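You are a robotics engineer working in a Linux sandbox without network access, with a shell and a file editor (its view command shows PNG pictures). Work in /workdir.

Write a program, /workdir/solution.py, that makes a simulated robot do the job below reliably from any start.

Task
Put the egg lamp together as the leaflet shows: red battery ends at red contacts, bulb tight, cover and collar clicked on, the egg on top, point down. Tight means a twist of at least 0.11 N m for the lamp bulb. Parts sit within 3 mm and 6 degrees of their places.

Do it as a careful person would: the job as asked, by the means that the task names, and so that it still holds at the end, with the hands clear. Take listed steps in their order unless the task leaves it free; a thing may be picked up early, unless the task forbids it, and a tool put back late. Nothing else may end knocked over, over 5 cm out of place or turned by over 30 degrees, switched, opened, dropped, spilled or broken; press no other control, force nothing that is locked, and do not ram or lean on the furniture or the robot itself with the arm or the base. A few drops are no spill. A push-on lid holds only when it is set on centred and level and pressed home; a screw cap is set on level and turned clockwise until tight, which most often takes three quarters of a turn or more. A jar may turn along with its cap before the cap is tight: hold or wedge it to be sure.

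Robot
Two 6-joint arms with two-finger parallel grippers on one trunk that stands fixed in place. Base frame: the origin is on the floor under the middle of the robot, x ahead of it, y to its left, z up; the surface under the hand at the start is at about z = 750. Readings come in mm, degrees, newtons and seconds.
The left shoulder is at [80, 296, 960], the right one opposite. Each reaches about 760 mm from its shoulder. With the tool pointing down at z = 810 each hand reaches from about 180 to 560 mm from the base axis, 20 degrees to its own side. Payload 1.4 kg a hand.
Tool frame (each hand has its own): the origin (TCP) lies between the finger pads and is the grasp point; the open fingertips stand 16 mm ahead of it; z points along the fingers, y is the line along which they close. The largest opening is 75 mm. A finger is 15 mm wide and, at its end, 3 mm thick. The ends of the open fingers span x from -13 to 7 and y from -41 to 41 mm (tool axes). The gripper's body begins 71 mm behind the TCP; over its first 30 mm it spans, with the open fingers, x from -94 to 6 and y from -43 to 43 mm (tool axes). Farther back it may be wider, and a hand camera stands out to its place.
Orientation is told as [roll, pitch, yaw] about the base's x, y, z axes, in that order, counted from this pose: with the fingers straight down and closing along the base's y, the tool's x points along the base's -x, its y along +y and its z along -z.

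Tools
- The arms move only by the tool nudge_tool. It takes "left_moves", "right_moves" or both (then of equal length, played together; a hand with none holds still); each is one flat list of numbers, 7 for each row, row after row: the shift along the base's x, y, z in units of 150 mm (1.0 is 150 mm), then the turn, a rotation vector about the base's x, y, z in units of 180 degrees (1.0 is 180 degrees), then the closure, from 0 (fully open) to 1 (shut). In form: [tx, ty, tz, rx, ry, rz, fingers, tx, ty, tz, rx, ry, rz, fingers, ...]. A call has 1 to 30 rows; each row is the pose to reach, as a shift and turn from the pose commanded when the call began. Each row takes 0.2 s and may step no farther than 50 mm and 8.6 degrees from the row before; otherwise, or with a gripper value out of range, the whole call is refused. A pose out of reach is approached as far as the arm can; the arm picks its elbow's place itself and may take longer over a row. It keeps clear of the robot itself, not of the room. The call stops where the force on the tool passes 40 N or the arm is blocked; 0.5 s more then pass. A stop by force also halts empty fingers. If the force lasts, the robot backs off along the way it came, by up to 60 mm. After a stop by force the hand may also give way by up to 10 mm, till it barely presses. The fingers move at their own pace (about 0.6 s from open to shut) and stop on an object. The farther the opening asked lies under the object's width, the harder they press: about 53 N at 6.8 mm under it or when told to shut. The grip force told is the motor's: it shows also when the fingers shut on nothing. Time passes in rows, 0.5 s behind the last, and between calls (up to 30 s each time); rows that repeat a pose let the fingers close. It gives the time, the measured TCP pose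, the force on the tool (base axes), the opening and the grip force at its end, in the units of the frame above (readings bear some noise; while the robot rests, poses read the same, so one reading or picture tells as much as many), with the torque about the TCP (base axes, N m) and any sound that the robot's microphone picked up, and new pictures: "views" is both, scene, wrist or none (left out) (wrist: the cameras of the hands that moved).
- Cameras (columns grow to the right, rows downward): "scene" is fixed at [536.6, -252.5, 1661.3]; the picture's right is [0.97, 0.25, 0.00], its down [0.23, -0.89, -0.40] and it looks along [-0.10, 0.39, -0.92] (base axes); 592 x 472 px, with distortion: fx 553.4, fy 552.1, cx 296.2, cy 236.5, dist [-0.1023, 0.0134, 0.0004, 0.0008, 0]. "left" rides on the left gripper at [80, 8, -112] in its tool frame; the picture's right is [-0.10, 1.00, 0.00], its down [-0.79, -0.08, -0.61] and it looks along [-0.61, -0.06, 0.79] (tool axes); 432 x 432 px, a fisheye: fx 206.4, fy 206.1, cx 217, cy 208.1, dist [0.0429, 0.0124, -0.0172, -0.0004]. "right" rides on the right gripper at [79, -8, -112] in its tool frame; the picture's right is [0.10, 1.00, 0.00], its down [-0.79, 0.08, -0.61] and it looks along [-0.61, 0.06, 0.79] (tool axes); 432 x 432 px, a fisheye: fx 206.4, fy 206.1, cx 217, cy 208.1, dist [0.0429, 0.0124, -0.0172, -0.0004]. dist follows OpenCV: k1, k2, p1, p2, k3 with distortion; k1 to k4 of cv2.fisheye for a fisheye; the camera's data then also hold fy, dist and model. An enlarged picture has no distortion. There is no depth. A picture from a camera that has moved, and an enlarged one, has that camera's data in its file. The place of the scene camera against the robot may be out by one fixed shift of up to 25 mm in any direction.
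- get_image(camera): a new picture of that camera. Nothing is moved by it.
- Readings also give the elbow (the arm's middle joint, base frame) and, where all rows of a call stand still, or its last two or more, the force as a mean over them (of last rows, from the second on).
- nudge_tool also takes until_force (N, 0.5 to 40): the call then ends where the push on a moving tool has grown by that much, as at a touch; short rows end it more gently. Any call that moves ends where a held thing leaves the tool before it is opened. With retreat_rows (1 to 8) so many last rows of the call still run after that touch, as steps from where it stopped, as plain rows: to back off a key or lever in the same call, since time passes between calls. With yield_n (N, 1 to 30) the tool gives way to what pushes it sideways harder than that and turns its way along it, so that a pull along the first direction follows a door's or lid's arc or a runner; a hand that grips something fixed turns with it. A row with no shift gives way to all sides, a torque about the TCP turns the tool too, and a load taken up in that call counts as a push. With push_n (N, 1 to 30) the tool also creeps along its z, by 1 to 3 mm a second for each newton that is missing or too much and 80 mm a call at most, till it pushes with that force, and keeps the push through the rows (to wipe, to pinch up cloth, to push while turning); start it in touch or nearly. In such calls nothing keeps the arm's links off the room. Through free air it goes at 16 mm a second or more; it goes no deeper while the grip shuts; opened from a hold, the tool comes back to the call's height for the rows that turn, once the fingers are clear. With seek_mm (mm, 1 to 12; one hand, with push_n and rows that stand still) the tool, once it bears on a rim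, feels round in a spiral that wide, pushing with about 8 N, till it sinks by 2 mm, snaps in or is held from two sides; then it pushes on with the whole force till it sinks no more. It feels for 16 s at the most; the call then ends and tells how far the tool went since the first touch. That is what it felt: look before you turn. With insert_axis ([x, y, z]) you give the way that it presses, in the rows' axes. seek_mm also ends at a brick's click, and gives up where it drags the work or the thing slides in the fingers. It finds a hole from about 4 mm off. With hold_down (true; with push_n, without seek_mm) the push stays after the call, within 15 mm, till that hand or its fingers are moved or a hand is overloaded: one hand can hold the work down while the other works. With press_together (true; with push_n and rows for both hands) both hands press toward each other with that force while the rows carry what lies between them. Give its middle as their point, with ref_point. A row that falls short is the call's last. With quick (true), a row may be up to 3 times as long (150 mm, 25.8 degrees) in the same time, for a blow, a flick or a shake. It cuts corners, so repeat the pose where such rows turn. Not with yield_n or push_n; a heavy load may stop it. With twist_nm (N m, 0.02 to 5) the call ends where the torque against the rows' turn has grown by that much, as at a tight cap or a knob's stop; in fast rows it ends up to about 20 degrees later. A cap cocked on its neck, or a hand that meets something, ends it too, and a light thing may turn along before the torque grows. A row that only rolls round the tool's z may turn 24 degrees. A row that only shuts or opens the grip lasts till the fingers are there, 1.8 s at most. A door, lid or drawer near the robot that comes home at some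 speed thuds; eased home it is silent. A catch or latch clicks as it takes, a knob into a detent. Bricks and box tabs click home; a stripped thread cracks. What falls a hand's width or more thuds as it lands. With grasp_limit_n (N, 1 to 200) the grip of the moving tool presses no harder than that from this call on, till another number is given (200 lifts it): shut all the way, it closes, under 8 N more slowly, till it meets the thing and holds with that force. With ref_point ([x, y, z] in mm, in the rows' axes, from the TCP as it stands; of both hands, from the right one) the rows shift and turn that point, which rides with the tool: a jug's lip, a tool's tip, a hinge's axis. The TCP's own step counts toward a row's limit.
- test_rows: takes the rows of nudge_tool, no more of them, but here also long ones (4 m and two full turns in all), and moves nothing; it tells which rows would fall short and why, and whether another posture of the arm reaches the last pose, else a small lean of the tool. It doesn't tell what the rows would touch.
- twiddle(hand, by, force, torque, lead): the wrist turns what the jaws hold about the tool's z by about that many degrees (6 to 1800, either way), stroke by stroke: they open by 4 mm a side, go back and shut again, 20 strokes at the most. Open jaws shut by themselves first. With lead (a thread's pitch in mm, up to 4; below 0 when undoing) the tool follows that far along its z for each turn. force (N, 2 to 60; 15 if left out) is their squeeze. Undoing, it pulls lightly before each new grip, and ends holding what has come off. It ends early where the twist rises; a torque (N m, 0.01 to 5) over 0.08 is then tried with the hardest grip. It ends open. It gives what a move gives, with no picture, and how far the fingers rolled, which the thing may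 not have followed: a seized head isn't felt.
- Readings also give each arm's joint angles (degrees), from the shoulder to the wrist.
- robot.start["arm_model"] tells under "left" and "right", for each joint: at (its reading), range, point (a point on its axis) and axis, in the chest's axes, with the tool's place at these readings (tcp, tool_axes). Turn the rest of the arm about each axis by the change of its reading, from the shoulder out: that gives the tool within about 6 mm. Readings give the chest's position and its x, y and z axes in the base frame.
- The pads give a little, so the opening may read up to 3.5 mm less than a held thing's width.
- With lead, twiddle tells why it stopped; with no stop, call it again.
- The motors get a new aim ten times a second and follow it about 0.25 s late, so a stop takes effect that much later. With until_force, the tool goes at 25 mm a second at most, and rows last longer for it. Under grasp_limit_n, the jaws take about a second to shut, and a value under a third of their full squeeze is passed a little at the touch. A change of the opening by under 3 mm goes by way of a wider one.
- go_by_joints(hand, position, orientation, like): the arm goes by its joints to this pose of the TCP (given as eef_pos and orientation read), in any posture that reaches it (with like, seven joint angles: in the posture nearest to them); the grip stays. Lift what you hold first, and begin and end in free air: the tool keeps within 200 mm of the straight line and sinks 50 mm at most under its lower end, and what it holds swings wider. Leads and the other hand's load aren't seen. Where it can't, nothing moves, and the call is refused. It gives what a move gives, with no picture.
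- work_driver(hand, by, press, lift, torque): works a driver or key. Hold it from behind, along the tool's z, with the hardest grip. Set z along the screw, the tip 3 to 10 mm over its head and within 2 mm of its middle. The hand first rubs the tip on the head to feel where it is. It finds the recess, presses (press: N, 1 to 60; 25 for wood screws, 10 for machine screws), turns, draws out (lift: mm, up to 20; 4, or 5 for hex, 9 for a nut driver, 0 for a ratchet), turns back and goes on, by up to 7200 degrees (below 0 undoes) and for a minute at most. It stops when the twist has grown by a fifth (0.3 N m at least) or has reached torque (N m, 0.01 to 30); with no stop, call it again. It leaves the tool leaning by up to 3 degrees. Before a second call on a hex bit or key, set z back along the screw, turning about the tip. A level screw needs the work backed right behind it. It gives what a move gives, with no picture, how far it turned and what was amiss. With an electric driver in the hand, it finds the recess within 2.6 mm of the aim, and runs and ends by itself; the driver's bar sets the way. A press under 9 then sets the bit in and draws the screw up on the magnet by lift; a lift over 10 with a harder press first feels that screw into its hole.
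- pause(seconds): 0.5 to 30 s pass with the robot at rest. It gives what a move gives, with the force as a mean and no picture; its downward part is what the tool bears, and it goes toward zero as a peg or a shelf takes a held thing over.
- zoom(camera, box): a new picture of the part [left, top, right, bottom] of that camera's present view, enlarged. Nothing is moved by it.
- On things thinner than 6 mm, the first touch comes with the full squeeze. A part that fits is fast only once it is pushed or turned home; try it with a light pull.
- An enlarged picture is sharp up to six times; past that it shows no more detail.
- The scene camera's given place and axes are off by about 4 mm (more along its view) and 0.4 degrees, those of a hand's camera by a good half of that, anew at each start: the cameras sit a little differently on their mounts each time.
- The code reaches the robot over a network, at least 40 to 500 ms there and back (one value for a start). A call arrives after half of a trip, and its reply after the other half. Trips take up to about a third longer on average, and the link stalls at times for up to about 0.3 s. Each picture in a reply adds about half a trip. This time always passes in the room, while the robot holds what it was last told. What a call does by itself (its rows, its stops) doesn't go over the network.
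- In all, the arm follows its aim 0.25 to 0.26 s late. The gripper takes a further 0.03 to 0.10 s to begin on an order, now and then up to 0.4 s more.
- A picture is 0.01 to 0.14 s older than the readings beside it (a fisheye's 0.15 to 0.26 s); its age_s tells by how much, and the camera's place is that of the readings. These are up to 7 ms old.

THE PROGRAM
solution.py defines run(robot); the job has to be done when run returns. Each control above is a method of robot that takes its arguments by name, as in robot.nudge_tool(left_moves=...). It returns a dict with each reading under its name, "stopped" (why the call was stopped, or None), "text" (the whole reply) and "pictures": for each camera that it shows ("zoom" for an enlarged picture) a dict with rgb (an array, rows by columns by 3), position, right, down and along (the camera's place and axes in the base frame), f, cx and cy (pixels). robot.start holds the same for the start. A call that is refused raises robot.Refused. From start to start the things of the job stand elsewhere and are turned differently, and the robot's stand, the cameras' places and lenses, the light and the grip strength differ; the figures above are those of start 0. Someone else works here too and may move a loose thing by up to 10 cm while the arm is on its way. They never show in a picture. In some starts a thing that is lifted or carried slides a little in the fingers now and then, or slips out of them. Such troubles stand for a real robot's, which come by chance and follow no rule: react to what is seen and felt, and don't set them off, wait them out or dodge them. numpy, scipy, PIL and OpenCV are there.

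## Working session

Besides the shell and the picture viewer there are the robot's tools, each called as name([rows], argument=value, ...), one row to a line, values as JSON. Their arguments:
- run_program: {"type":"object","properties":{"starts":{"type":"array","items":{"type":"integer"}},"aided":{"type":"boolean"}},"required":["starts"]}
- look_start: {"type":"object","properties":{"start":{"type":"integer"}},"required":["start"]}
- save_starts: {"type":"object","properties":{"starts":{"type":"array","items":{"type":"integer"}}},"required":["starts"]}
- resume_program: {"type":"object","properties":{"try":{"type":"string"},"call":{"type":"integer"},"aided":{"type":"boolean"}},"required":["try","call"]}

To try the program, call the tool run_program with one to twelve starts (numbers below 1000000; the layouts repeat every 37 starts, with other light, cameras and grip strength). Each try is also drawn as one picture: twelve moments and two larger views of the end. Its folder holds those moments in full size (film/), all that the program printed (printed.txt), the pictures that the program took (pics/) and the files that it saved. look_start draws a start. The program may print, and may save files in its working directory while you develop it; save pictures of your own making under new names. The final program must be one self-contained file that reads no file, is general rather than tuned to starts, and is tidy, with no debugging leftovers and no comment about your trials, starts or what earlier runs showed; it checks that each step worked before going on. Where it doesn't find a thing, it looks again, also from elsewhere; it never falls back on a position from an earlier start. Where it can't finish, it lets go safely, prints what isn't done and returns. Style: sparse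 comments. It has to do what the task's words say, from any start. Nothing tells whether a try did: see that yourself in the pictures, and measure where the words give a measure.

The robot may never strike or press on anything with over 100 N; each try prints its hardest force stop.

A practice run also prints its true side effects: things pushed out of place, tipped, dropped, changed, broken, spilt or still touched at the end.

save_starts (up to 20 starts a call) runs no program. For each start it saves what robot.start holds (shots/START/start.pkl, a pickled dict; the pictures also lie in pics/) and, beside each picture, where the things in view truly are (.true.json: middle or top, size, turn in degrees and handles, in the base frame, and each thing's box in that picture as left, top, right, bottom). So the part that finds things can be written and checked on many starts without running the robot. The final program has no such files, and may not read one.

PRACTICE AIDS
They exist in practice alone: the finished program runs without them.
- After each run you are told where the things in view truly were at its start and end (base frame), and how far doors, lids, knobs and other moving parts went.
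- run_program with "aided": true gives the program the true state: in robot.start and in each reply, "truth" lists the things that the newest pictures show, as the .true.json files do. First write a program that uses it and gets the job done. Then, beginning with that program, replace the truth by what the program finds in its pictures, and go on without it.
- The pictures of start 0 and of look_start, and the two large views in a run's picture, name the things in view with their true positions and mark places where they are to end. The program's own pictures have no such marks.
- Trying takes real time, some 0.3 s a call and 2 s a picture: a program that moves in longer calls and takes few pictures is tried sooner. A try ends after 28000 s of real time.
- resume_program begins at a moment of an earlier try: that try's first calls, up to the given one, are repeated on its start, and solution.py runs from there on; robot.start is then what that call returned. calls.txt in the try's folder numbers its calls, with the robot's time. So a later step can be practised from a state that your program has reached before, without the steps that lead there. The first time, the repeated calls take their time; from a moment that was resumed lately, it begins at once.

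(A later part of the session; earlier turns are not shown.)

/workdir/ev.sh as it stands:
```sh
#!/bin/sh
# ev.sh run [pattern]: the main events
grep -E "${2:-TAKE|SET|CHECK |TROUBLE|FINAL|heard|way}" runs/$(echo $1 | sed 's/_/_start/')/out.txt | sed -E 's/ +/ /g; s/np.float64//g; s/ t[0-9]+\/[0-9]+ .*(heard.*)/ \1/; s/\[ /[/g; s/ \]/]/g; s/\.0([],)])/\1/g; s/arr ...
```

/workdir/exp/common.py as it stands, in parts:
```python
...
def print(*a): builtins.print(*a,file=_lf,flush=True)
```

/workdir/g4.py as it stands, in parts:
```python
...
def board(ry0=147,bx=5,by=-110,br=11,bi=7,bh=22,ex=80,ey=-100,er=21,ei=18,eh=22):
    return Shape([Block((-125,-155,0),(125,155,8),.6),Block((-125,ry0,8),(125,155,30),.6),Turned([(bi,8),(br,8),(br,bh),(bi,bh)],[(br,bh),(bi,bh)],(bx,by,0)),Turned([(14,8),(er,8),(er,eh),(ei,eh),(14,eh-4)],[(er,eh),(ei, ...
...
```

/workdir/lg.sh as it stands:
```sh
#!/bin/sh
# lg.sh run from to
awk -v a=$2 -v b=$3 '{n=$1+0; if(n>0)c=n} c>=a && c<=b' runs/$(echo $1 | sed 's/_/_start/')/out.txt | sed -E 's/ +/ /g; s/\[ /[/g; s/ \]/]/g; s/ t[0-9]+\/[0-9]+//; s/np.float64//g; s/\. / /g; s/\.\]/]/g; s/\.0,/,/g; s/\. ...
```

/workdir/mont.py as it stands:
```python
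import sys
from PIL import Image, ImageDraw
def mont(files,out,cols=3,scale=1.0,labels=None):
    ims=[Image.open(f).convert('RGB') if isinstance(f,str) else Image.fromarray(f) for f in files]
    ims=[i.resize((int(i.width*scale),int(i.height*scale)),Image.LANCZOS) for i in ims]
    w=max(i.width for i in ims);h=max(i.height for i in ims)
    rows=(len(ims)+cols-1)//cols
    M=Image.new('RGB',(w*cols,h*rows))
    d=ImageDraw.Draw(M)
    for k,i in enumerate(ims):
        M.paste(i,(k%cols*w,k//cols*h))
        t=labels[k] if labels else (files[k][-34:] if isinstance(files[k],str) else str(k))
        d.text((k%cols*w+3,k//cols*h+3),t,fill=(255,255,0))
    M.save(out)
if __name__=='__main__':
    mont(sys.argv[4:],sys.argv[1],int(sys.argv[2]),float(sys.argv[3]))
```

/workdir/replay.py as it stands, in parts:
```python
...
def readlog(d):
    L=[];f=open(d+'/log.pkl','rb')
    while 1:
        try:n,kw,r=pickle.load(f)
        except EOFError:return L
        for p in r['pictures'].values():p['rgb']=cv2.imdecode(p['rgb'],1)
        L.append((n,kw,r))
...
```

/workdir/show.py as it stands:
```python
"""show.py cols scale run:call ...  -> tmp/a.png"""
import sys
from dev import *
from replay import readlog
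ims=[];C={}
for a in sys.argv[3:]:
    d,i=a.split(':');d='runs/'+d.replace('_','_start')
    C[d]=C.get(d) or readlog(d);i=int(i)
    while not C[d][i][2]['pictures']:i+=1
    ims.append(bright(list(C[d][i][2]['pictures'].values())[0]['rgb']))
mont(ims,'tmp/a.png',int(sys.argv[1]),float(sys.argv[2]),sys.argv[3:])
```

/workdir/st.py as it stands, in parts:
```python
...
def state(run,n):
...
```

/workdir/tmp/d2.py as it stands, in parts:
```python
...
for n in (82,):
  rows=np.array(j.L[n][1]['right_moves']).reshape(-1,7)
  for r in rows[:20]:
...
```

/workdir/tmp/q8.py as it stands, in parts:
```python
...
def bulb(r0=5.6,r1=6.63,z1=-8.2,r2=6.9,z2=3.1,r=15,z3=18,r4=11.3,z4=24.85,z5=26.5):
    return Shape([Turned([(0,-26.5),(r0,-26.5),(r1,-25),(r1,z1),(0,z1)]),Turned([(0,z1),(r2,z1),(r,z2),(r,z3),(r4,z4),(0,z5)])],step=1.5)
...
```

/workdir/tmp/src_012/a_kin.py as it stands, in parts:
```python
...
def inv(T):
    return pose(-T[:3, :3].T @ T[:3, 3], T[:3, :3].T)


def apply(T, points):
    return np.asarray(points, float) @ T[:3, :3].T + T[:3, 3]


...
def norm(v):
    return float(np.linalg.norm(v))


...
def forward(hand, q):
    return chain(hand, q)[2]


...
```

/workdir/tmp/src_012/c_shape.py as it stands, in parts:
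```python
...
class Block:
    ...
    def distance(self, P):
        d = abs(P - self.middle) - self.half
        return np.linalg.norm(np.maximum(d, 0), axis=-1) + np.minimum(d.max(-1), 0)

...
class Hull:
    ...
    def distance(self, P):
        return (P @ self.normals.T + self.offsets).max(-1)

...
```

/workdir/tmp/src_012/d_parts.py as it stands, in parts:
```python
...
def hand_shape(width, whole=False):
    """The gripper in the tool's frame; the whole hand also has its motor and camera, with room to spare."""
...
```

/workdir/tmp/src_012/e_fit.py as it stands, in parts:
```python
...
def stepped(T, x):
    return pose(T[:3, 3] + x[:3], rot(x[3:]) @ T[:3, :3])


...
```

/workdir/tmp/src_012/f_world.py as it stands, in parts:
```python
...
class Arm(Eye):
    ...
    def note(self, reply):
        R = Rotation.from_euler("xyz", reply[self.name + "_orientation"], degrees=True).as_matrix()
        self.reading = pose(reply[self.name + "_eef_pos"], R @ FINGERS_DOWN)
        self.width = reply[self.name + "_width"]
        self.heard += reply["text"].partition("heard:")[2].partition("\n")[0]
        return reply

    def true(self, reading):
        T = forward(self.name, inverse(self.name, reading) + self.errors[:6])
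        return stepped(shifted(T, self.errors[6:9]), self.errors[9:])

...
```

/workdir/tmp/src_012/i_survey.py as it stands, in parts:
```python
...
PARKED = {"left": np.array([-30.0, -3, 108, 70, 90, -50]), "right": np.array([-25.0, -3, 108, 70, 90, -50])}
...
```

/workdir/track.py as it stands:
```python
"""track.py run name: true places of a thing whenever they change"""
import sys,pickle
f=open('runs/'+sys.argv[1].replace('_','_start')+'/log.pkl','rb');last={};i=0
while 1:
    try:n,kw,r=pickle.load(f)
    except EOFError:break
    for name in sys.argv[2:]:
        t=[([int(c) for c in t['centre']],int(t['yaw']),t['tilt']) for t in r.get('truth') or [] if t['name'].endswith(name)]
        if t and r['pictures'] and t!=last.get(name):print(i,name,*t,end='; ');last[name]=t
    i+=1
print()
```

```bash
cd /workdir && ./lg.sh 012_2 79 102 200; echo ...; ./lg.sh 012_2 183 196 260
```

```text
 79 sight right base True [0.84, 0.63, 0.63] d[-0.6 2.2 0.7 -0 0 0.3] |err [0.5 0.2 0.5] tilt 0.0 true [498, -141, 774] t0 y115.0
 79 sight right battery True [0.86, 0.86, 0.86] d[0.5 0.3 -0.5 -0.9 -0.4 0.1] |err [0.4 -0.3 -1.1] tilt 91.1 true [536, -169, 793] t11 y116.0
 79 CHECK battery [-42.1 -22 41.9] [57.3 0.1 -1.1] TRUE [([-43.6, 22.5, 43], 11, -180.0), ([-41.4, -22.6, 43], 11, 1.0)]
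CHECKPOINT battery 79
80 r 18 at [255.1 -449 977.6] q [-25 -3 108 70 90 -50] lag [0.2 -0.7 0.6 -0.4 -0.3 -0.2] F [1.8, 0, 0.1] w 32.9 0.0 
 81 REFIND bulb [0.82, 0.8, 0.79] d[0.7 -1 -1.7 -0.5 0.7 -0] |err [-11.3 -61 1.3] tilt 0.2 true [384, 89, 784] t157 y-163.0
82 l 22 at [355.5 -6.7 918.2] q [47 47 52 80 92 -27] lag [-1.3 -0.1 2.5 -0.5 0.1 -0.3] F [-0.4, 0.2, -0.5] w 75.0 0.1 
84 l 13 at [378.1 3.5 916.8] q [39 52 45 83 92 25] lag [-0.5 -0.6 1 -0.3 0 -0.5] F [-2.2, 1, -0.8] w 75.0 0.1 
 85 search bulb 0.6462609651314997 [0.65, 0.64, 0.62] d[-6.4 2 9.1 0.1 0.3 0] |err [75 -166.3 29.6] tilt 0.3 true [384, 89, 784] t157 y-163.0
86 l 21 at [246.9 442.6 976.5] q [-30 -3 108 70 90 -50] lag [-1.9 -1.1 -0.5 0.1 0.2 0.3] F [0.1, 0.4, 0.1] w 75.0 0.0 
87 r 19 at [444.3 -80.8 942.3] q [31 44 52 71 93 -6] lag [-0.7 0.1 0.4 0.2 0.4 0.2] F [-2, -1.5, 0] w 32.9 0.1 
 88 search bulb 0.0 [0.26, 0.22, 0.17] d[-4 -9.9 14.4 -0.1 -0.1 -9.5] |err [75 -166.3 29.6] tilt 0.3 true [384, 89, 784] t157 y-163.0
89 r 19 at [254.9 -448.7 977.5] q [-25 -3 108 70 90 -50] lag [0 -0.4 0.6 -0.4 0 -0.1] F [0.1, 0, 0.7] w 32.9 0.0 
 90 search bulb 0.6451884733885584 [0.65, 0.47, 0.47] d[0.7 -2.4 -9.9 0.5 -0.8 0.1] |err [0.9 0.7 -9.4] tilt 0.9 true [384, 89, 784] t157 y-163.0
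91 l 19 at [390.5 53.6 916.1] q [35 45 56 78 92 -1] lag [-0.7 -1 1 -0.5 0 -0] F [-2.4, 1.1, 0.1] w 75.0 0.1 
 92 search bulb 0.0 [0.4, 0.38, 0.33] d[1.9 -2 -13.4 -0.3 0.2 -2.4] |err [0.9 0.7 -9.4] tilt 0.9 true [384, 89, 784] t157 y-163.0
93 l 8 at [341.3 22.3 984] q [43 34 58 81 92 -1] lag [-0.1 0.1 -0.1 -0 0.1 0.1] F [-0.1, -0.4, -1.3] w 75.0 0.1 
 94 search bulb 0.6190203911597876 [0.62, 0.61, 0.54] d[0.8 -2.8 -11 0.5 -1.5 -0.2] |err [1 0.3 -10.5] tilt 1.6 true [384, 89, 784] t157 y-163.0
95 l 8 at [390.7 53.9 918] q [35 45 56 79 92 -1] lag [-0.6 -0.3 3 -0.2 -0.2 -0.1] F [-0.4, 0.9, 1] w 75.0 0.1 
 96 search bulb 0.0 [0.36, 0.31, 0.27] d[3.1 0.1 -4.8 0.6 -2.3 0.1] |err [1 0.3 -10.5] tilt 1.6 true [384, 89, 784] t157 y-163.0
97 l 13 at [352.3 29.1 983] q [36 30 66 78 91 52] lag [0.6 0.1 -1.3 0.1 -0 -0.2] F [0.9, -0.6, -0.3] w 75.0 0.0 
 98 search bulb 0.5662804431742499 [0.57, 0.52, 0.49] d[0.9 0.8 -11.6 0.3 -1.8 0.2] |err [1.1 -0.1 -11.1] tilt 1.9 true [384, 89, 784] t157 y-163.0
99 l 13 at [391.5 52.8 915.9] q [35 46 55 79 92 -1] lag [0.1 -0.9 0.9 -0.3 0 0.3] F [-2.2, 1.3, 0.4] w 75.0 0.1 
 100 search bulb 0.0 [0.37, 0.33, 0.32] d[2.9 1.2 -3.7 0.9 -2.3 0.2] |err [1.1 -0.1 -11.1] tilt 1.9 true [384, 89, 784] t157 y-163.0
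 100 TROUBLE the bulb is not to be found
 102 REFIND bulb nofit |err [1.1 -0.1 -11.1] tilt 1.9 true [384, 89, 784] t157 y-163.0
...
 183 search bulb 0.0 [0.31, 0.28, 0.27] d[1.7 0.5 2.3 0.2 -0.1 -1.3] |err [-366.8 -388.6 -6.9] tilt 0.2 true [384, 89, 784] t157 y-163.0
184 r 18 at [174.9 -54.9 1029.4] q [91 7 103 76 137 -50] lag [22.6 60.1 56.4 -7.1 -44.3 14.5] F [-0.2, -0.7, -0.6] w 32.9 0.0 
 185 search bulb 0.5581411188740578 [0.63, 0.56, 0.45] d[-1.8 -0.5 -0.4 0.1 0.1 4.7] |err [17.8 211.6 2.1] tilt 0.1 true [384, 89, 784] t157 y-163.0
186 r 19 at [300 -243.8 1026.1] q [43 14 96 88 135 -27] lag [55 205.8 58.8 -49.1 4.4 47] F [0.5, 0.3, 0.2] w 32.9 0.0 right hand out of reach, approached as far as the arm can: row 11 (row 11: joint 4 at its end (1 is at the shoulder); short by 8.0 mm and 3.0 
187 l 13 at [418.3 280.6 914.6] q [2 33 77 70 92 0] lag [-1.6 0 -0.4 -0.1 -0 -0.3] F [-1, 0.5, -0.2] w 75.0 0.1 
 188 search bulb 0.0 [0.15] d[0.2 0.3 -0.3 -0 0.1 -2] |err [17.8 211.6 2.1] tilt 0.1 true [384, 89, 784] t157 y-163.0
 188 TROUBLE the bulb is not to be found
FAILED row 1 steps farther than a row can; nothing moved
 188 TROUBLE row 1 steps farther than a row can; nothing moved
 188 TROUBLE row 1 steps farther than a row can; nothing moved
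 188 TROUBLE row 1 steps farther than a row can; nothing moved
 188 TROUBLE row 1 steps farther than a row can; nothing moved
 188 TROUBLE row 1 steps farther than a row can; nothing moved
 188 TROUBLE row 1 steps farther than a row can; nothing moved
Traceback (most recent call last):
 File "solution.py", line 939, in play
 reply = self.note(self.robot.nudge_tool(**{self.name + "_moves": np.ravel(rows).tolist()}, **options))
 ~~~~~~~~~~~~~~~~~~~~~^^^^^^^^^^^^^^^^^^^^^^^^^^^^^^^^^^^^^^^^^^^^^^^^^^^^^^^^^^^^^^
 File "solution.py", line 1908, in f
 r=getattr(s.robot,name)(**kw);s.add(name,kw,r)
Refused: row 1 steps farther than a row can; nothing moved

During handling of the above exception, another exception occurred:

Traceback (most recent call last):
 File "solution.py", line 1998, in experiment
 j.persist(j.take_stock);j.persist(j.mount,part,home);checkpoint(j,part.name)
 ~~~~~~~~~^^^^^^^^^^^^^^
 File "solution.py", line 1857, in persist
 raise trouble
 File "solution.py", line 1853, in persist
 self.recover(trouble)
 ~~~~~~~~~~~~^^^^^^^^^
 File "solution.py", line 1948, in f
 def f(*a,**k):g(*a,**k);return old(*a,**k)
 ~~~^^^^^^^^
 File "solution.py", line 1839, in recover
 for thing in dict.fromkeys(trouble.lost + self.free_hands()):
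 ~~~~~~~~~~~~~~~^^
 File "solution.py", line 1825, in free_hands
 arm.relax()
 ~~~~~~~~~^^
 File "solution.py", line 981, in relax
 self.play([between(self.command, self.reading, t) for t in (0.35, 0.7, 1.0)], 1)
 ~~~~~~~~~^^^^^^^^^^^^^^^^^^^^^^^^^^^^^^^^^^^^^^^^^^^^^^^^^^^^^^^^^^^^^^^^^^^^^^^
 File "solution.py", line 1924, in f
 r=old(*a,**k);after(r,*a,**k);return r
 File "solution.py", line 941, in play
 raise Trouble(str(refusal))
<run_path>.Trouble: row 1 steps farther than a row can; nothing moved

During handling of the above exception, another exception occurred:

Traceback (most recent call last):
 File "solution.py", line 1988, in run
 try: (globals().get('experiment') or _run)(rb)
 ~~~~~~~~~~~~~~~~~~~~~~~~~~~~~~~~~~~~~^^^^
 File "solution.py", line 2000, in experiment
 log('FAILED',t);print('FAILED',t);j.persist(j.free_hands)
 ~~~~~~~~~^^^^^^^^^^^^^^
 File "solution.py", line 1857, in persist
 raise trouble
 File "solution.py", line 1853, in persist
 self.recover(trouble)
 ~~~~~~~~~~~~^^^^^^^^^
 File "solution.py", line 1948, in f
 def f(*a,**k):g(*a,**k);return old(*a,**k)
 ~~~^^^^^^^^
 File "solution.py", line 1839, in recover
 for thing in dict.fromkeys(trouble.lost + self.free_hands()):
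 ~~~~~~~~~~~~~~~^^
 File "solution.py", line 1825, in free_hands
 arm.relax()
 ~~~~~~~~~^^
 File "solution.py", line 981, in relax
 self.play([between(self.command, self.reading, t) for t in (0.35, 0.7, 1.0)], 1)
 ~~~~~~~~~^^^^^^^^^^^^^^^^^^^^^^^^^^^^^^^^^^^^^^^^^^^^^^^^^^^^^^^^^^^^^^^^^^^^^^^
 File "solution.py", line 1924, in f
 r=old(*a,**k);after(r,*a,**k);return r
 File "solution.py", line 941, in play
 raise Trouble(str(refusal))
<run_path>.Trouble: row 1 steps farther than a row can; nothing moved

END 188 1261
```

```bash
cd /workdir && cat st.py; ./lg.sh 012_5 41 46 230; ./lg.sh 012_2 59 63 230; ./lg.sh 012_12 42 48 200; grep -n -E "^ *(43|44) " runs/012_start5/calls.txt | cut -c1-200; ls runs/012_start5 runs/012_start5/film
```

```text
"""from st import *; j=state('011_5',257): the job as it stood at a checkpoint"""
from dev import *
from replay import readlog
def state(run,n):
    d='runs/'+run.replace('_','_start');L=readlog(d);st=pickle.load(open(f'{d}/state_{n}.pkl','rb'))
    k=max(i for i in range(n+1) if 'left_eef_pos' in L[i][2])
    class R: start={**L[k][2],'pictures':L[0][2]['pictures']}
    j=Job(R);M=[j.scene,j.left,j.right,j.board,j.base,j.scale]+j.parts
    j.belief.P=st['P'];j.belief.slots={M[i]:v for i,v in st['slots'].items()};j.mounted={M[i]:v for i,v in st['mounted'].items()}
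    vars(j).update(st['job']);j.fixed=[M[i] for i in st['fixed']]
    for m,dd in zip(M,st['M']):vars(m).update(dd)
    j.L=L;j.named={p.name:p for p in j.parts}
    return j
41 r 17 at [265.7 -432.7 983.2] q [-25 -3 108 70 90 -50] lag [1.9 -0.6 -0 0.3 -0.2 -0.3] F [0, -0.1, -0.7] w 64.9 0.0 
 42 stock [0.77, 0.69, 0.74, 0.73, 0.81, 0.81, 0.89, 0.56, 0.74]
 42 TAKE battery right 26 cost 1.8 lean 110 tilt 20 44
43 r 26 at [328.5 135.7 817.7] q [58 63 45 73 107 93] lag [-1.8 -0.4 2 0.2 0.1 0.1] F [-1.2, -1.2, -0.4] w 44.4 0.1 
 44 sight right battery True [0.8, 0.8, 0.8] d[-4.4 2.7 1.9 0.7 1 0.4] |err [-2.8 2.1 1.9] tilt 90.9 true [347, 117, 774] t11 y-34.0
45 r 9 at [335.3 131.9 787.2] q [57 64 49 67 106 92] lag [-1.1 0.4 2 -0.2 -0.2 -0.4] F [0.1, 1, -0.2] w 44.4 0.1 
 46 sight right battery True [0.84, 0.84, 0.84] d[0.5 -0.7 -0.1 0 0 -0.1] |err [-2.3 1.5 1.8] tilt 91.0 true [347, 117, 774] t11 y-34.0
59 r 17 at [255.6 -448.1 977.3] q [-25 -3 108 70 90 -49] lag [0.6 0.6 -0.4 -0.4 -0.1 -0.3] F [1.6, 0.4, 0] w 44.0 0.1 
 60 stock [0.7, 0.65, 0.83, 0.8, 0.81, 0.82, 0.6, 0.75]
 60 TAKE battery right 26 cost 1.4 lean 70 tilt 20 44
61 r 27 at [309.1 119.3 817.3] q [57 63 46 70 73 -85] lag [0.4 -0.9 1.6 -0.1 -0.1 -0.4] F [-2.3, -2.4, 0.6] w 44.0 0.0 
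 62 sight right battery True [0.82, 0.82, 0.82] d[-3.8 2.4 1.6 0.4 0.5 0.6] |err [-3.2 1.9 1.9] tilt 90.4 true [311, 141, 774] t11 y-44.0
63 r 10 at [298.9 130 787.7] q [59 65 47 65 73 -84] lag [1.5 -0.3 2.6 -0.3 -0 0.2] F [-0.5, -0.8, 1.5] w 44.0 0.0 
42 l 10 at [457.1 23.1 839.9] q [36 48 69 45 92 0] lag [0.7 0.1 -0.9 0 -0.1 -0.1] F [2.3, -0.8, 0.3] w 62.8 0.1 
 way 16.9 (array([552.3, -122.9]), 35, 140)
 way 16.9 (array([552.3, -122.9]), 35, 140)
 42 TAKE base right 14 cost 3.8 lean 45 tilt 45 32
43 l 26 at [250 463.2 977.8] q [-30 -3 108 70 90 -50] lag [0.3 1.4 0.9 0.5 -0.4 0.2] F [1.6, 1, -0.4] w 62.8 0.1 
44 r 23 at [611.6 -34.8 822.1] q [23 58 64 15 81 -8] lag [-0.3 -0.1 1.6 -0.4 -0.1 0] F [0.2, 0.9, 0.1] w 31.7 0.1 
 45 sight right base False [0.18, 0.17, 0.16] d[1.3 4.9 -1.9 0.1 0.6 1.6] |err [28.8 76 0.5] tilt 0.0 true [679, -81, 774] t0 y29.0
 45 TROUBLE the base is not to be found
 47 REFIND base nofit |err [28.8 76 0.5] tilt 0.0 true [679, -81, 774] t0 y29.0
48 r 23 at [272.7 -437.2 979.9] q [-25 -3 108 70 90 -50] lag [2.3 -0.5 -1.4 0.2 -0.2 -0.2] F [0.4, -1.7, -0.2] w 31.7 0.1 
43:43 152.3 s nudge_tool
44:44 152.4 s zoom
runs/012_start5:
calls.txt
film
film.png
fits.pkl
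log.pkl
out.txt
pics
printed.txt
solution.py
state_110.pkl
state_133.pkl
state_30.pkl
state_40.pkl
state_84.pkl

runs/012_start5/film:
00_0s.png
01_21s.png
02_42s.png
03_71s.png
04_122s.png
05_152s.png
06_180s.png
07_228s.png
08_258s.png
09_306s.png
10_370s.png
11_451s.png
```

```bash
cd /workdir && cat > t4.py <<'E'
from st import *
for run,cp,n in (('012_5',40,43),('012_2',58,61)):
    j=state(run,cp);L=j.L;arm=j.right;bulb=j.named['bulb']
    arm.note(L[n-2][2]);cmd=forward('right',PARKED['right'])
    rows=np.reshape(L[n][1]['right_moves'],(-1,7))
    skin=hand_shape(44,True).skin
    print(run,bulb.T[:3,3],apply(inv(j.board.T),bulb.T[:3,3]))
    for r in rows:
        T=arm.true(stepped(cmd,r[:6]*np.repeat([150,180],3)))
        d=bulb.shape.distance(apply(inv(bulb.T)@T,skin))
        print(T[:3,3].round(),round(d.min()),skin[d.argmin()].round(),round(norm(T[:3,3]-bulb.T[:3,3])))
E
./py t4.py
```

```text
012_5 [407.27  49.21 785.38] [ 17.32 -85.74  35.38]
[ 264. -432.  983.] 448 [-98.  54. -62.] 540
[ 270. -428.  983.] 444 [-98.  54. -62.] 535
[ 283. -419.  983.] 435 [-98.  54. -62.] 523
[ 301. -404.  982.] 422 [-98.  54. -62.] 505
[ 319. -387.  980.] 408 [-98.  54. -62.] 486
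[ 337. -367.  977.] 393 [-98.  54. -62.] 464
[ 353. -346.  973.] 377 [-98.  54. -62.] 441
[ 368. -322.  969.] 360 [-84.  54. -62.] 416
[ 382. -297.  963.] 340 [-58.  54. -62.] 390
[ 394. -270.  957.] 314 [-1. 25. 16.] 362
[ 404. -241.  950.] 285 [ 6. 25. 16.] 333
[ 412. -211.  942.] 254 [ 6. 25. 16.] 304
[ 417. -179.  933.] 222 [ 6. 25. 16.] 273
[ 420. -147.  924.] 189 [ 6. 25. 16.] 241
[ 421. -114.  914.] 156 [ 6. 25. 16.] 209
[419. -81. 903.] 123 [ 6. 25. 16.] 176
[414. -48. 892.] 91 [ 6. 25. 16.] 145
[407. -15. 880.] 61 [ 6. 25. 16.] 115
[397.  17. 868.] 39 [ 6. 25. 16.] 89
[384.  49. 855.] 32 [-4. 22. 16.] 74
[369.  79. 842.] 36 [ -7. -22.  16.] 75
[351. 109. 829.] 57 [-16. -22.   4.] 93
[337. 127. 820.] 75 [-26. -25.  -8.] 110
[330. 136. 816.] 83 [-36. -26. -18.] 120
[330. 136. 816.] 83 [-36. -26. -18.] 120
[330. 136. 816.] 83 [-36. -26. -18.] 120
[330. 136. 816.] 83 [-36. -26. -18.] 120
[330. 136. 816.] 83 [-36. -26. -18.] 120
[330. 136. 816.] 83 [-36. -26. -18.] 120
012_2 [358.44  17.7  785.32] [ 43.32 -95.73  35.32]
[ 255. -449.  978.] 445 [-98.  54. -62.] 515
[ 262. -445.  978.] 441 [-98.  54. -62.] 511
[ 277. -438.  977.] 431 [-98.  54. -62.] 501
[ 298. -425.  976.] 416 [-98.  54. -62.] 486
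[ 319. -410.  974.] 400 [-98.  54. -62.] 469
[ 338. -393.  971.] 383 [-98.  54. -62.] 451
[ 357. -373.  967.] 365 [-98.  54. -62.] 431
[ 374. -351.  963.] 347 [-98.  54. -62.] 410
[ 389. -327.  958.] 327 [-98.  54. -62.] 387
[ 402. -302.  953.] 307 [-98.  54. -62.] 363
[ 413. -275.  947.] 287 [-98.  54. -62.] 338
[ 422. -246.  940.] 266 [-98.  54. -62.] 312
[ 428. -216.  932.] 240 [-7. 23. 16.] 285
[ 432. -185.  924.] 211 [-7. 23. 16.] 256
[ 433. -153.  916.] 182 [-7. 23. 16.] 227
[ 431. -121.  906.] 152 [-7. 23. 16.] 198
[426. -88. 897.] 122 [-7. 23. 16.] 168
[418. -56. 886.] 92 [-7. 23. 16.] 138
[407. -24. 876.] 64 [-7. 23. 16.] 111
[393.   8. 864.] 43 [-5. 24. 16.] 87
[376.  38. 853.] 26 [ 6. 25. 16.] 73
[356.  67. 841.] 34 [ 6. 25. 16.] 74
[334.  94. 828.] 62 [ 6. 29. -8.] 91
[317. 112. 820.] 69 [116.  34. -93.] 108
[309. 120. 816.] 61 [116.  34. -93.] 118
[309. 120. 816.] 61 [116.  34. -93.] 118
[309. 120. 816.] 61 [116.  34. -93.] 118
[309. 120. 816.] 61 [116.  34. -93.] 118
[309. 120. 816.] 61 [116.  34. -93.] 118
[309. 120. 816.] 61 [116.  34. -93.] 118
```

View /workdir/runs/012_start5/film/05_152s.png

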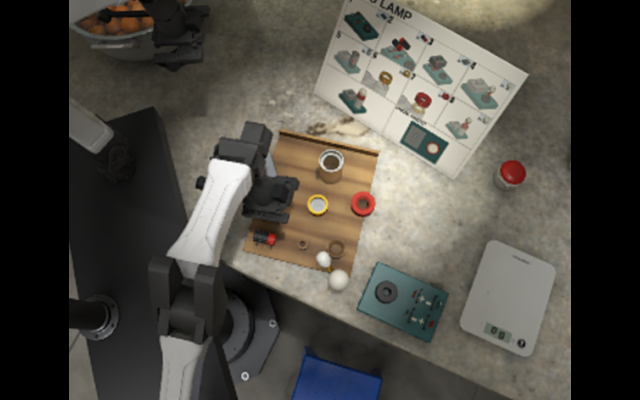

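```bash
cd /workdir && python3 track.py 012_1 chimney; python3 track.py 012_8 chimney "duck egg" | cut -c1-900; python3 track.py 012_4 collar| cut -c1-400; python3 track.py 012_13 lens| cut -c1-300; python3 track.py 012_8 battery | cut -c1-600; python3 track.py 012_1 battery | cut -c1-500; ./lg.sh 012_8 394 412 170
```

```text
0 chimney ([471, 209, 797], -40, 0); 227 chimney ([470, 210, 820], -40, 0); 235 chimney ([424, 157, 797], -54, 0); 247 chimney ([423, 154, 819], -55, 1); 250 chimney ([449, -149, 847], -91, 2); 252 chimney ([452, -148, 840], -92, 1); 258 chimney ([454, -147, 817], -92, 0); 
0 chimney ([520, 123, 797], -102, 0); 0 duck egg ([431, -80, 789], -43, 0); 268 chimney ([520, 125, 820], -102, 0); 277 chimney ([497, 125, 797], -101, 0); 287 chimney ([497, 125, 822], -101, 0); 289 chimney ([425, 143, 818], -102, 0); 291 chimney ([423, 143, 812], -102, 0); 300 chimney ([423, 142, 797], -102, 0); 305 chimney ([424, 144, 825], -102, 0); 308 chimney ([561, -205, 849], -140, 1); 310 chimney ([564, -206, 840], -140, 1); 316 chimney ([566, -206, 817], -140, 0); 336 chimney ([565, -206, 817], -140, 0); 364 duck egg ([431, -81, 805], -44, 2); 366 duck egg ([427, -42, 811], -73, 1); 368 duck egg ([427, -40, 805], -73, 1); 376 duck egg ([428, -39, 790], -73, 2); 381 duck egg ([427, -40, 807], -75, 3); 383 duck egg ([428, -38, 810], -75, 0); 385 duck egg ([426, -39, 806], -75, 1); 392 duck egg ([428, -39, 790], -74, 1); 397 duck egg ([428, -40, 808], -74, 2); 405 duck egg ([392, 
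0 collar ([495, 25, 769], -69, 0); 285 collar ([493, 24, 783], -68, 0); 294 collar ([498, 27, 769], -67, 0); 304 collar ([500, 25, 783], -67, 0); 306 collar ([477, -119, 885], -53, 1); 308 collar ([477, -118, 882], -52, 0); 315 collar ([479, -118, 868], -52, 0); 334 collar ([479, -118, 868], -53, 0); 
0 lens ([375, 378, 766], 166, 14); 262 lens ([374, 378, 784], 166, 13); 265 lens ([449, -11, 880], 19, 0); 267 lens ([450, -13, 873], 19, 0); 274 lens ([450, -13, 856], 19, 0); 
0 battery ([299, 57, 774], -43, 11) ([340, 101, 774], -43, 11); 63 battery ([299, 57, 774], -43, 11) ([340, 102, 801], -43, 11); 66 battery ([299, 57, 774], -43, 11) ([524, -129, 829], 134, 10); 68 battery ([299, 57, 774], -43, 11) ([521, -130, 819], 134, 10); 75 battery ([299, 57, 774], -43, 11) ([523, -129, 793], 134, 11); 84 battery ([299, 57, 799], -43, 11) ([523, -129, 793], 134, 11); 93 battery ([299, 57, 774], -42, 11) ([523, -129, 793], 134, 11); 104 battery ([298, 56, 800], -42, 11) ([523, -129, 793], 134, 11); 107 battery ([492, -158, 830], -46, 12) ([523, -129, 793], 134, 11); 109 b
0 battery ([262, 91, 774], -46, 11) ([305, 133, 774], -46, 11); 44 battery ([262, 91, 774], -46, 11) ([304, 132, 799], -47, 12); 53 battery ([262, 91, 774], -46, 11) ([308, 130, 774], -45, 34); 64 battery ([262, 91, 774], -46, 11) ([308, 129, 800], -46, 34); 66 battery ([262, 91, 774], -46, 11) ([530, -109, 825], 41, 38); 68 battery ([262, 91, 774], -46, 11) ([530, -110, 819], 41, 38); 75 battery ([262, 91, 774], -46, 11) ([531, -110, 793], 41, 35); 86 battery ([260, 90, 800], -46, 12) ([531, -1
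 394 sight right egg True [0.93] d[-0.3 0 -0.6 -0 0.2 -0.1] |err [0.4 -1.2 1] tilt 0.9 true [428, -39, 790] t1 y-74.0
395 r 1 at [416 -38 799.6] q [34 40 93 28 88 -1] lag [0 -0.1 0.3 0.2 0 -0.2] F [0.7, 0.5, 1.9] w 43.7 11.6 {'grasp_limit_n': 10} 
396 r 4 at [415.3 -39.1 817.5] q [34 38 91 32 88 0] lag [-0.7 -1.2 -1.8 0 0.2 -0.3] F [-0.1, 0.7, -1.4] w 43.7 11.1 
 397 load True [0.96] d[-0.9 -0.6 -0.3 -0.6 1.1 0.1] in hand [-1 -0 9.7] [-20.9 -0.2 -53.4] |err [0 -1.7 0.7] tilt 1.4 true [428, -40, 808] t2 y-74.0
 398 TROUBLE stopped in row 10 (right hand): the held thing left the tool; the commanded pose is now the measured one
399 r 1 at [416.9 -37.8 935.6] q [34 32 73 56 88 -1] lag [-0.3 0 -0.4 -0.1 0.1 -0] F [-0.8, -0.5, -0.1] w 0.0 45.0 
400 r 1 at [417 -37.9 935.7] q [34 32 73 56 88 -1] lag [-0.2 -0.1 -0.3 -0.1 0.1 -0] F [-0.6, -0.2, -0.1] w 12.4 0.1 
401 r 7 at [408.6 -44.6 966.6] q [34 30 71 61 88 -1] lag [1.6 0.2 -2 0.1 -0.1 -0] F [1.4, 0.2, -0.5] w 12.4 0.0 
 403 REFIND egg nofit |err [1.2 -0.4 118.9] tilt 1.5 true [428, -40, 808] t2 y-74.0
404 r 9 at [409.8 -51.4 995] q [31 35 55 77 87 22] lag [0.5 0.2 -0.1 -0.2 -0.4 0.5] F [-0.9, -0.4, -1.2] w 12.4 0.1 
406 r 14 at [390.3 -35.3 1013.5] q [39 35 51 81 89 -29] lag [0.6 0.4 -1.5 0.1 0.2 -0.4] F [-0.1, 0.9, -0.8] w 12.4 0.2 
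 407 search egg 0.0 [0.47, 0.4, 0.4] d[3.2 -4.5 11.2 0 -0.7 0.1] |err [37.2 -446.4 153.9] tilt 1.5 true [392, 406, 773] t91 y24.0
408 r 19 at [263 -440.3 979.7] q [-25 -3 108 70 90 -50] lag [-0.4 -0.4 -0 -0.1 0.1 -0.2] F [-0.2, 0.2, -1.1] w 12.4 0.0 
 409 search egg 0.0 [0.65, 0.41, 0.4] d[6.9 6.3 -3.3 -0 0.1 -0.4] |err [37.2 -446.4 153.9] tilt 1.5 true [392, 406, 773] t91 y24.0
410 r 18 at [387 -52.6 980.3] q [35 34 61 76 88 -4] lag [0.9 -0.2 1.2 0.1 -0.3 0.3] F [0.1, -0.2, 0.1] w 12.4 0.2 
 411 search egg 0.5457404277262863 [0.74, 0.69, 0.55] d[7.4 -3.9 -5.7 0.7 -0.5 0.2] |err [-208.3 -514 6.8] tilt 0.3 true [392, 406, 773] t91 y24.0
412 r 11 at [185.5 -73.7 915.3] q [57 10 109 63 88 -5] lag [-0.5 -0.5 0.4 -0.1 0 -0] F [0.4, 0.1, 1] w 12.4 0.0 
```

```bash
cd /workdir && ./ev.sh 012_8 'TAKE|way|TROUBLE|stroke' 100; ./lg.sh 012_7 56 72 170;  ./lg.sh 012_7 76 100 170
```

```text
 way 9.0 (([517. , -160.9]), -19, 131)
 way 10.4 (([527. , -170.9]), -19, 131)
 24 TAKE base right 2 cost 5.0 lean 50 tilt 50 20
 26 TROUBLE the base is not to be found
 way 9.0 (([507.8, -161.6]), -41, -41)
 way 11.0 (([531.2, -176.7]), -41, 139)
 32 TAKE base right 2 cost 1.3 lean 30 tilt 30 20
 way 8.6 (([510.2, -159.1]), -46, -46)
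 way 9.9 (([520.2, -179.1]), -46, -46)
 43 TAKE base right 47 cost 1.2 lean 30 tilt 30 65
 way 8.7 (([510.6, -158.7]), -47, -47)
 way 9.9 (([520.6, -178.7]), -47, -47)
 55 TAKE battery right 26 cost 0.9 lean 70 tilt 20 44
 77 TAKE battery right 26 cost 0.8 lean 100 tilt 10 44
 85 TROUBLE stopped in row 10 (right hand): the held thing left the tool; the commanded pose is now 
 95 TAKE battery right 26 cost 1.0 lean 100 tilt 11 44
 118 TAKE cover right 40.6 cost 2.5 lean 30 tilt 31 59
 142 TAKE bulb right 30 cost 0.3 lean 20 tilt 20 48
 stroke 130
 161 TAKE bulb right 30 cost 0.0 lean 25 tilt 25 48
 stroke 135
 172 TAKE bulb right 30 cost 0.0 lean 25 tilt 25 48
 stroke 135
 184 TAKE bulb right 30 cost 0.0 lean 25 tilt 25 48
 stroke 135
 196 TAKE bulb right 30 cost 0.0 lean 25 tilt 25 48
 stroke 135
 209 TAKE bulb right 30 cost 0.0 lean 25 tilt 25 48
 stroke 135
 222 TAKE bulb right 30 cost 0.0 lean 25 tilt 25 48
 stroke 135
 234 TAKE bulb right 30 cost 0.0 lean 25 tilt 25 48
 stroke 135
 247 TAKE bulb right 30 cost 0.0 lean 25 tilt 25 48
 261 TAKE chimney left 54 cost 0.0 lean 10 tilt 10 72
 269 TROUBLE stopped in row 13 (left hand): the held thing left the tool; the commanded pose is now 
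 279 TAKE chimney left 54 cost 0.0 lean 10 tilt 10 72
 296 TAKE chimney right 54 cost 1.2 lean 30 tilt 30 72
 318 TAKE lens right 47 cost 0.3 lean 20 tilt 20 65
 338 TAKE collar right 56 cost 1.4 lean 20 tilt 19 63
 357 TAKE egg right 45 cost 0.4 lean 20 tilt 19 63
 374 TAKE egg right 45 cost 0.3 lean 20 tilt 20 63
 390 TAKE egg right 45 cost 0.3 lean 20 tilt 20 63
 398 TROUBLE stopped in row 10 (right hand): the held thing left the tool; the commanded pose is now
 418 TAKE egg left 45 cost 2.6 lean 40 tilt 36 63
 437 TAKE egg right 45 cost 0.3 lean 20 tilt 20 63
56 r 22 at [282.4 -441.8 972.8] q [-25 -3 109 69 90 -50] lag [-0.9 0.1 -1.3 -0.3 -0.2 -0.3] F [1.6, 0.3, -0.2] w 44.3 0.3 
 57 stock [0.72, 0.6, 0.76, 0.52, 0.7, 0.84, 0.82, 0.71]
 57 TAKE battery right 26 cost 0.4 lean 80 tilt 10 44
58 r 26 at [268.8 24.1 815.4] q [64 34 98 42 83 -69] lag [-0.1 -0.4 1.6 -0.2 0.1 -0.2] F [-1.6, -0.3, 1.1] w 44.3 0.1 
 59 sight right battery True [0.74, 0.74, 0.43] d[-4.8 1.9 2.7 1 0.9 0.1] |err [-4 0.7 2.1] tilt 91.3 true [257, 42, 774] t11 y-47.0
60 r 8 at [263.5 28.2 795.1] q [64 35 100 37 82 -69] lag [2.2 -2 9.3 -0.3 -0.2 0.1] F [-0.2, 0.3, 0.6] w 44.3 0.2 right hand out of reach, approached as far as the arm ca
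 60 TROUBLE the fingers do not get round the battery
61 r 3 at [264.4 26.9 800.3] q [64 35 99 38 82 -69] lag [0.9 -1.4 5.2 -0.1 0 -0.2] F [0, 0.1, -0.2] w 44.3 0.1 
 63 TAKE battery right 26 cost 0.8 lean 80 tilt 11 44
64 r 6 at [265.8 26.5 814] q [64 33 98 41 82 -69] lag [0.4 0.9 -2 -0.3 -0.2 -0.2] F [0.5, 1, -1.2] w 44.3 0.2 
 65 sight right battery True [0.73, 0.72, 0.72] d[1.2 -0.3 0.5 0.3 0.3 -0.3] |err [-2.9 0.4 2.6] tilt 91.7 true [257, 42, 774] t11 y-47.0
66 r 8 at [264.1 28.3 793.6] q [64 35 100 37 82 -69] lag [1.6 -1.5 7.4 -0.1 -0.4 0.2] F [0.4, -0.5, -0.6] w 44.3 0.1 right hand out of reach, approached as far as the arm
 66 TROUBLE the fingers do not get round the battery
67 r 3 at [264.9 27.2 797.7] q [64 35 100 37 82 -69] lag [0.8 -1.2 4.1 -0.1 0.1 -0.2] F [0.6, 1.6, -0.5] w 44.3 0.1 
 69 TAKE battery right 26 cost 0.5 lean 80 tilt 12 44
70 r 6 at [267.7 23.4 813.6] q [63 33 99 40 82 -69] lag [1 -1.7 -2.8 -0.2 -0.3 -0.2] F [-0.2, -0.3, -1.1] w 44.3 0.0 
 71 sight right battery True [0.72, 0.72, 0.72] d[-0.2 -0.2 0.4 0.1 -0.1 0] |err [-3 0.2 3] tilt 91.7 true [257, 42, 774] t11 y-47.0
72 r 8 at [264.1 28.1 792.1] q [64 36 100 37 82 -69] lag [1.7 -1.5 5.4 -0.4 -0.2 0.3] F [-0.7, -1.8, 0.3] w 44.3 0.0 right hand out of reach, approached as far as the arm
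76 r 6 at [265.1 28.3 819] q [64 33 98 42 81 -69] lag [5.3 -2.3 2.8 0.3 0.5 0] F [-0.7, -0.1, -2] w 24.9 29.6 
 77 load True [0.73, 0.73, 0.73] d[1 -1 1.2 -0.7 -0.6 0.2] in hand [-2.4 -0 15.2] [56.2 0.1 -11.2] |err [-3.8 0.5 3.4] tilt 90.4 true [257, 42, 801] t11 y-47.0
78 r 25 at [533.6 -127.3 845.8] q [25 52 58 54 94 -12] lag [1.6 -3.2 4.5 0.5 -0.1 0.4] F [1.4, 0.1, 0.6] w 24.9 30.1 
 79 load True [0.89] d[0.9 0.2 -2.2 0.7 -0.9 -0.3] in hand [-2.8 -0.2 17.6] [56.4 0.5 -10.1] |err [3.1 0.8 -2.9] tilt 91.5 true [530, -114, 832] t7 y-144.0
 79 sight right base True [0.8, 0.8] d[0.2 -0.6 -1 0 0 -0.1] |err [1.9 0.1 0.5] tilt 0.0 true [508, -154, 774] t0 y-144.0
80 r 2 at [535.4 -126.8 841.9] q [25 54 56 55 94 -12] lag [3.7 -2.2 5.3 0.8 -0.6 0.1] F [-2.3, -1.1, -1.1] w 24.9 29.2 
 81 load True [0.9] d[0.6 0.2 -0.7 0.4 -0.5 -0.6] in hand [-3.3 -0.4 18.4] [56.5 1.2 -9.6] |err [3.5 1.3 -2.6] tilt 91.6 true [532, -114, 827] t7 y-144.0
 81 sight right base True [0.81, 0.81] d[0.1 -0.3 -0.2 -0 0.1 0] |err [2 -0.1 0.5] tilt 0.0 true [508, -154, 774] t0 y-144.0
82 r 1 at [535.7 -127.5 841] q [25 55 55 56 94 -13] lag [4.3 -2.5 5.6 0.9 -0.5 -0.2] F [-2.1, -0.7, -0.3] w 24.9 29.5 
83 r 4 at [533.2 -126.5 830.4] q [25 55 56 54 94 -12] lag [1.8 -1.5 5 0.6 -0 -0.1] F [0, 1.3, 0] w 24.9 29.7 
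84 r 4 at [534.9 -126.9 846.9] q [25 55 53 58 94 -13] lag [3.5 -1.8 2.4 0.6 -0 -0.1] F [0.3, 0.7, -0.6] w 24.9 29.8 
 85 load True [0.9] d[0.5 0.1 -0.6 0.4 -0.6 -0.3] in hand [-3.7 -0.5 19.1] [56.6 1.5 -8.9] |err [3.7 2.1 -2.4] tilt 91.2 true [531, -115, 831] t7 y-143.0
 85 sight right base True [0.82, 0.82] d[0.2 1 0.4 -0 0.1 0.1] |err [2.2 0.9 0.5] tilt 0.0 true [508, -154, 774] t0 y-144.0
86 r 2 at [536.1 -124.3 844.4] q [25 56 52 58 94 -13] lag [3.8 -1 6.4 1 -0.6 -0] F [-2.4, 0, -1.1] w 24.9 29.8 
 87 load True [0.87] d[0.4 0.2 -0.3 0.2 -0.3 -0.2] in hand [-4.1 -0.6 19.5] [56.6 1.8 -8.6] |err [3.3 4 -3.7] tilt 91.5 true [533, -114, 830] t7 y-143.0
 87 sight right base True [0.81, 0.81] d[-0.7 1.3 -0.2 0 0 0.2] |err [1.6 2.2 0.5] tilt 0.0 true [508, -154, 774] t0 y-144.0
88 r 1 at [534.3 -124.1 842.8] q [25 56 52 59 95 -13] lag [3.2 -1.9 6.4 0.7 -0.6 -0.2] F [0.5, 1, 0.5] w 24.9 29.6 
89 r 4 at [534.6 -122.8 832.6] q [26 57 52 57 95 -13] lag [3.4 -0.6 6.3 0.7 -0.5 -0.2] F [-0.7, -0.5, 0.4] w 24.9 29.7 
90 r 4 at [533.6 -123.1 848.2] q [26 56 50 60 95 -13] lag [2.5 -0.8 2.8 0.6 -0.4 -0.1] F [0.1, -0.1, -1.4] w 24.9 29.3 
 91 load True [0.9] d[0.2 0 -0.3 0.2 -0.3 0] in hand [-4.2 -0.7 19.8] [56.7 1.8 -8.2] |err [4 4.5 -2.7] tilt 91.1 true [530, -113, 832] t7 y-143.0
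 91 sight right base True [0.79, 0.79] d[0.4 0.1 0.3 -0 0 0.1] |err [2 2.3 0.5] tilt 0.0 true [508, -154, 774] t0 y-144.0
92 r 2 at [531.9 -124.7 843.2] q [26 57 51 60 95 -13] lag [2.4 -1.2 4.4 0.6 -0.2 -0.2] F [1, 0.3, -0.4] w 24.9 29.5 
 93 load True [0.88] d[0.2 0.1 0 -0 0 -0.1] in hand [-4.4 -0.7 19.8] [56.7 1.9 -8.2] |err [4.2 3.5 -3.9] tilt 90.5 true [528, -114, 828] t7 y-143.0
 93 sight right base True [0.81, 0.81] d[0.2 -0.9 -0.1 0 0 -0.1] |err [2.2 1.4 0.5] tilt 0.0 true [508, -154, 774] t0 y-144.0
94 r 1 at [532.2 -125.3 841.6] q [25 57 51 60 95 -13] lag [2.6 -0.7 4.8 0.6 -0.1 -0.3] F [1.5, 0.6, -0.8] w 24.9 29.6 
95 r 4 at [532.8 -125.5 831.8] q [25 57 53 57 95 -13] lag [3.2 -1 5.1 0.7 -0.3 -0.3] F [-2.4, -1.2, -0.1] w 24.9 30.1 
96 r 4 at [533.5 -124.7 848.6] q [25 56 50 61 95 -13] lag [3.9 -0.2 2.9 0.7 -0.4 -0.2] F [-1.4, -0.6, -0.1] w 24.9 29.4 
 96 TROUBLE the battery does not go into its place
97 r 3 at [536.9 -127.2 851.4] q [25 57 48 61 95 -13] lag [3.4 -2.6 2.9 0.3 -0.1 -0.2] F [0.6, 0.5, -1.4] w 24.9 29.8 
98 r 1 at [536.9 -127.1 851.5] q [25 57 48 61 95 -13] lag [3.4 -2.5 3 0.3 -0.1 -0.2] F [0.7, 0.4, -1.2] w 24.9 29.6 
```

```bash
cd /workdir && cat > t5.py <<'E'
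from replay import readlog
import glob,re
for d in sorted(glob.glob('runs/01[12]_start*')):
    for i,(n,kw,r) in enumerate(readlog(d)):
        for l in r['text'].split('\n'):
            if 'reach' in l or 'clear' in l: print(d[5:],i,l[:520])
E
./py t5.py 2>&1 | tail -20; cat replay.py | head -30
```

```text
012_start2 181 right hand out of reach, approached as far as the arm can: row 14 (row 14: joint 4 at its end (1 is at the shoulder); short by 6.0 mm and 4.0 degrees)
012_start2 186 right hand out of reach, approached as far as the arm can: row 11 (row 11: joint 4 at its end (1 is at the shoulder); short by 8.0 mm and 3.0 degrees)
012_start7 60 right hand out of reach, approached as far as the arm can: row 8 (row 8: the arm would meet the robot's body; short by 7.0 mm and 0.0 degrees)
012_start7 66 right hand out of reach, approached as far as the arm can: row 8 (row 8: the arm would meet the robot's body; short by 7.0 mm and 0.0 degrees)
012_start7 72 right hand out of reach, approached as far as the arm can: row 8 (row 8: the arm would meet the robot's body; short by 7.0 mm and 0.0 degrees)
012_start7 74 right hand out of reach, approached as far as the arm can: row 3 (row 3: the arm would meet the robot's body; short by 3.0 mm and 1.0 degrees)
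"""replay.py rundir [code=own|new[:exp]] [calls a-b,..]: rerun the program on logged replies, drawing fits to tmp/a.png"""
import sys,pickle,glob,copy,numpy as np,cv2
from mont import mont
def readlog(d):
    L=[];f=open(d+'/log.pkl','rb')
    while 1:
        try:n,kw,r=pickle.load(f)
        except EOFError:return L
        for p in r['pictures'].values():p['rgb']=cv2.imdecode(p['rgb'],1)
        L.append((n,kw,r))
class Done(BaseException):pass
class Fake:
    class Refused(Exception):pass
    def __init__(s,L,last):s.L=L;s.i=0;s.start=L[0][2];s.last=last
    def __getattr__(s,name):
        def f(**kw):
            s.i+=1
            if s.i>=len(s.L) or s.i>s.last or s.L[s.i][0]!=name:raise Done(s.i,name)
            return s.L[s.i][2]
        return f
def replay(d,code='own',want=(),last=9999,out='tmp/out.txt',crop=400,tag=None):
    import dev
    ims=[];labs=[]
    def DRAW(n,t,views,st,shape,T,screens):
        if n in want and (tag is None or any(x in t for x in tag.split(','))):
            for v,(vT,sc) in list(zip(views,st))[::-1][:3]:
                v=copy.copy(v);v.T=vT;v.screens=sc;ims.append(dev.draw(v,[(shape,T,screens)],2 if v.dist is None else 4,crop));labs.append(f'{d[-8:]} {n} {t}')
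    src=open(d+'/solution.py').read() if code=='own' else ''.join(open(f).read() for f in sorted(glob.glob('src/*.py'))+['exp/harness.py']+[f'exp/{e}.py' for e in code.split(':')[1:]])
    open('tmp/replayed.py','w').write(src)
    G=dict(OUT=out,DRAW=DRAW);exec(compile(src,'tmp/replayed.py','exec'),G)
```

```bash
cd /workdir && ls runs/012_start8/film && python3 -c "
import cv2,glob
f=sorted(glob.glob('runs/012_start8/film/*'))
a=cv2.imread(f[-1]);print(a.shape);cv2.imwrite('tmp/a.png',a)"
```

```text
00_0s.png
01_37s.png
02_94s.png
03_155s.png
04_215s.png
05_294s.png
06_410s.png
07_571s.png
08_709s.png
09_833s.png
10_930s.png
11_1002s.png
(400, 640, 3)
```

View /workdir/tmp/a.png

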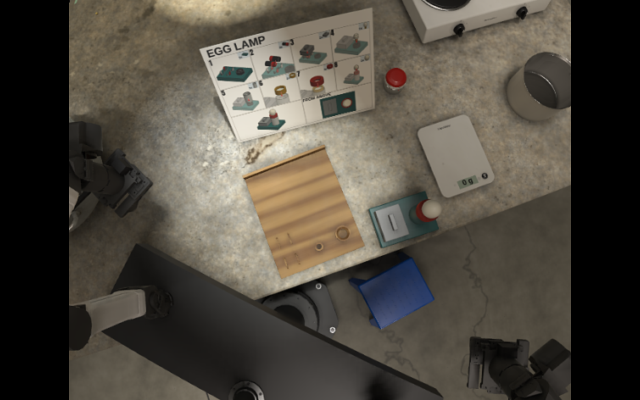

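```bash
cd /workdir && python3 track.py 011_12 bulb | cut -c1-300; ./py show.py 3 0.8 012_2:92 012_2:96 012_5:90
```

```text
0 bulb ([438, 67, 784], -10, 0); 103 bulb ([389, 83, 773], -21, 90); 177 bulb ([390, 84, 788], -23, 90); 180 bulb ([530, -88, 835], 131, 3); 182 bulb ([530, -88, 832], 131, 3); 188 bulb ([532, -90, 814], 131, 0); 
```

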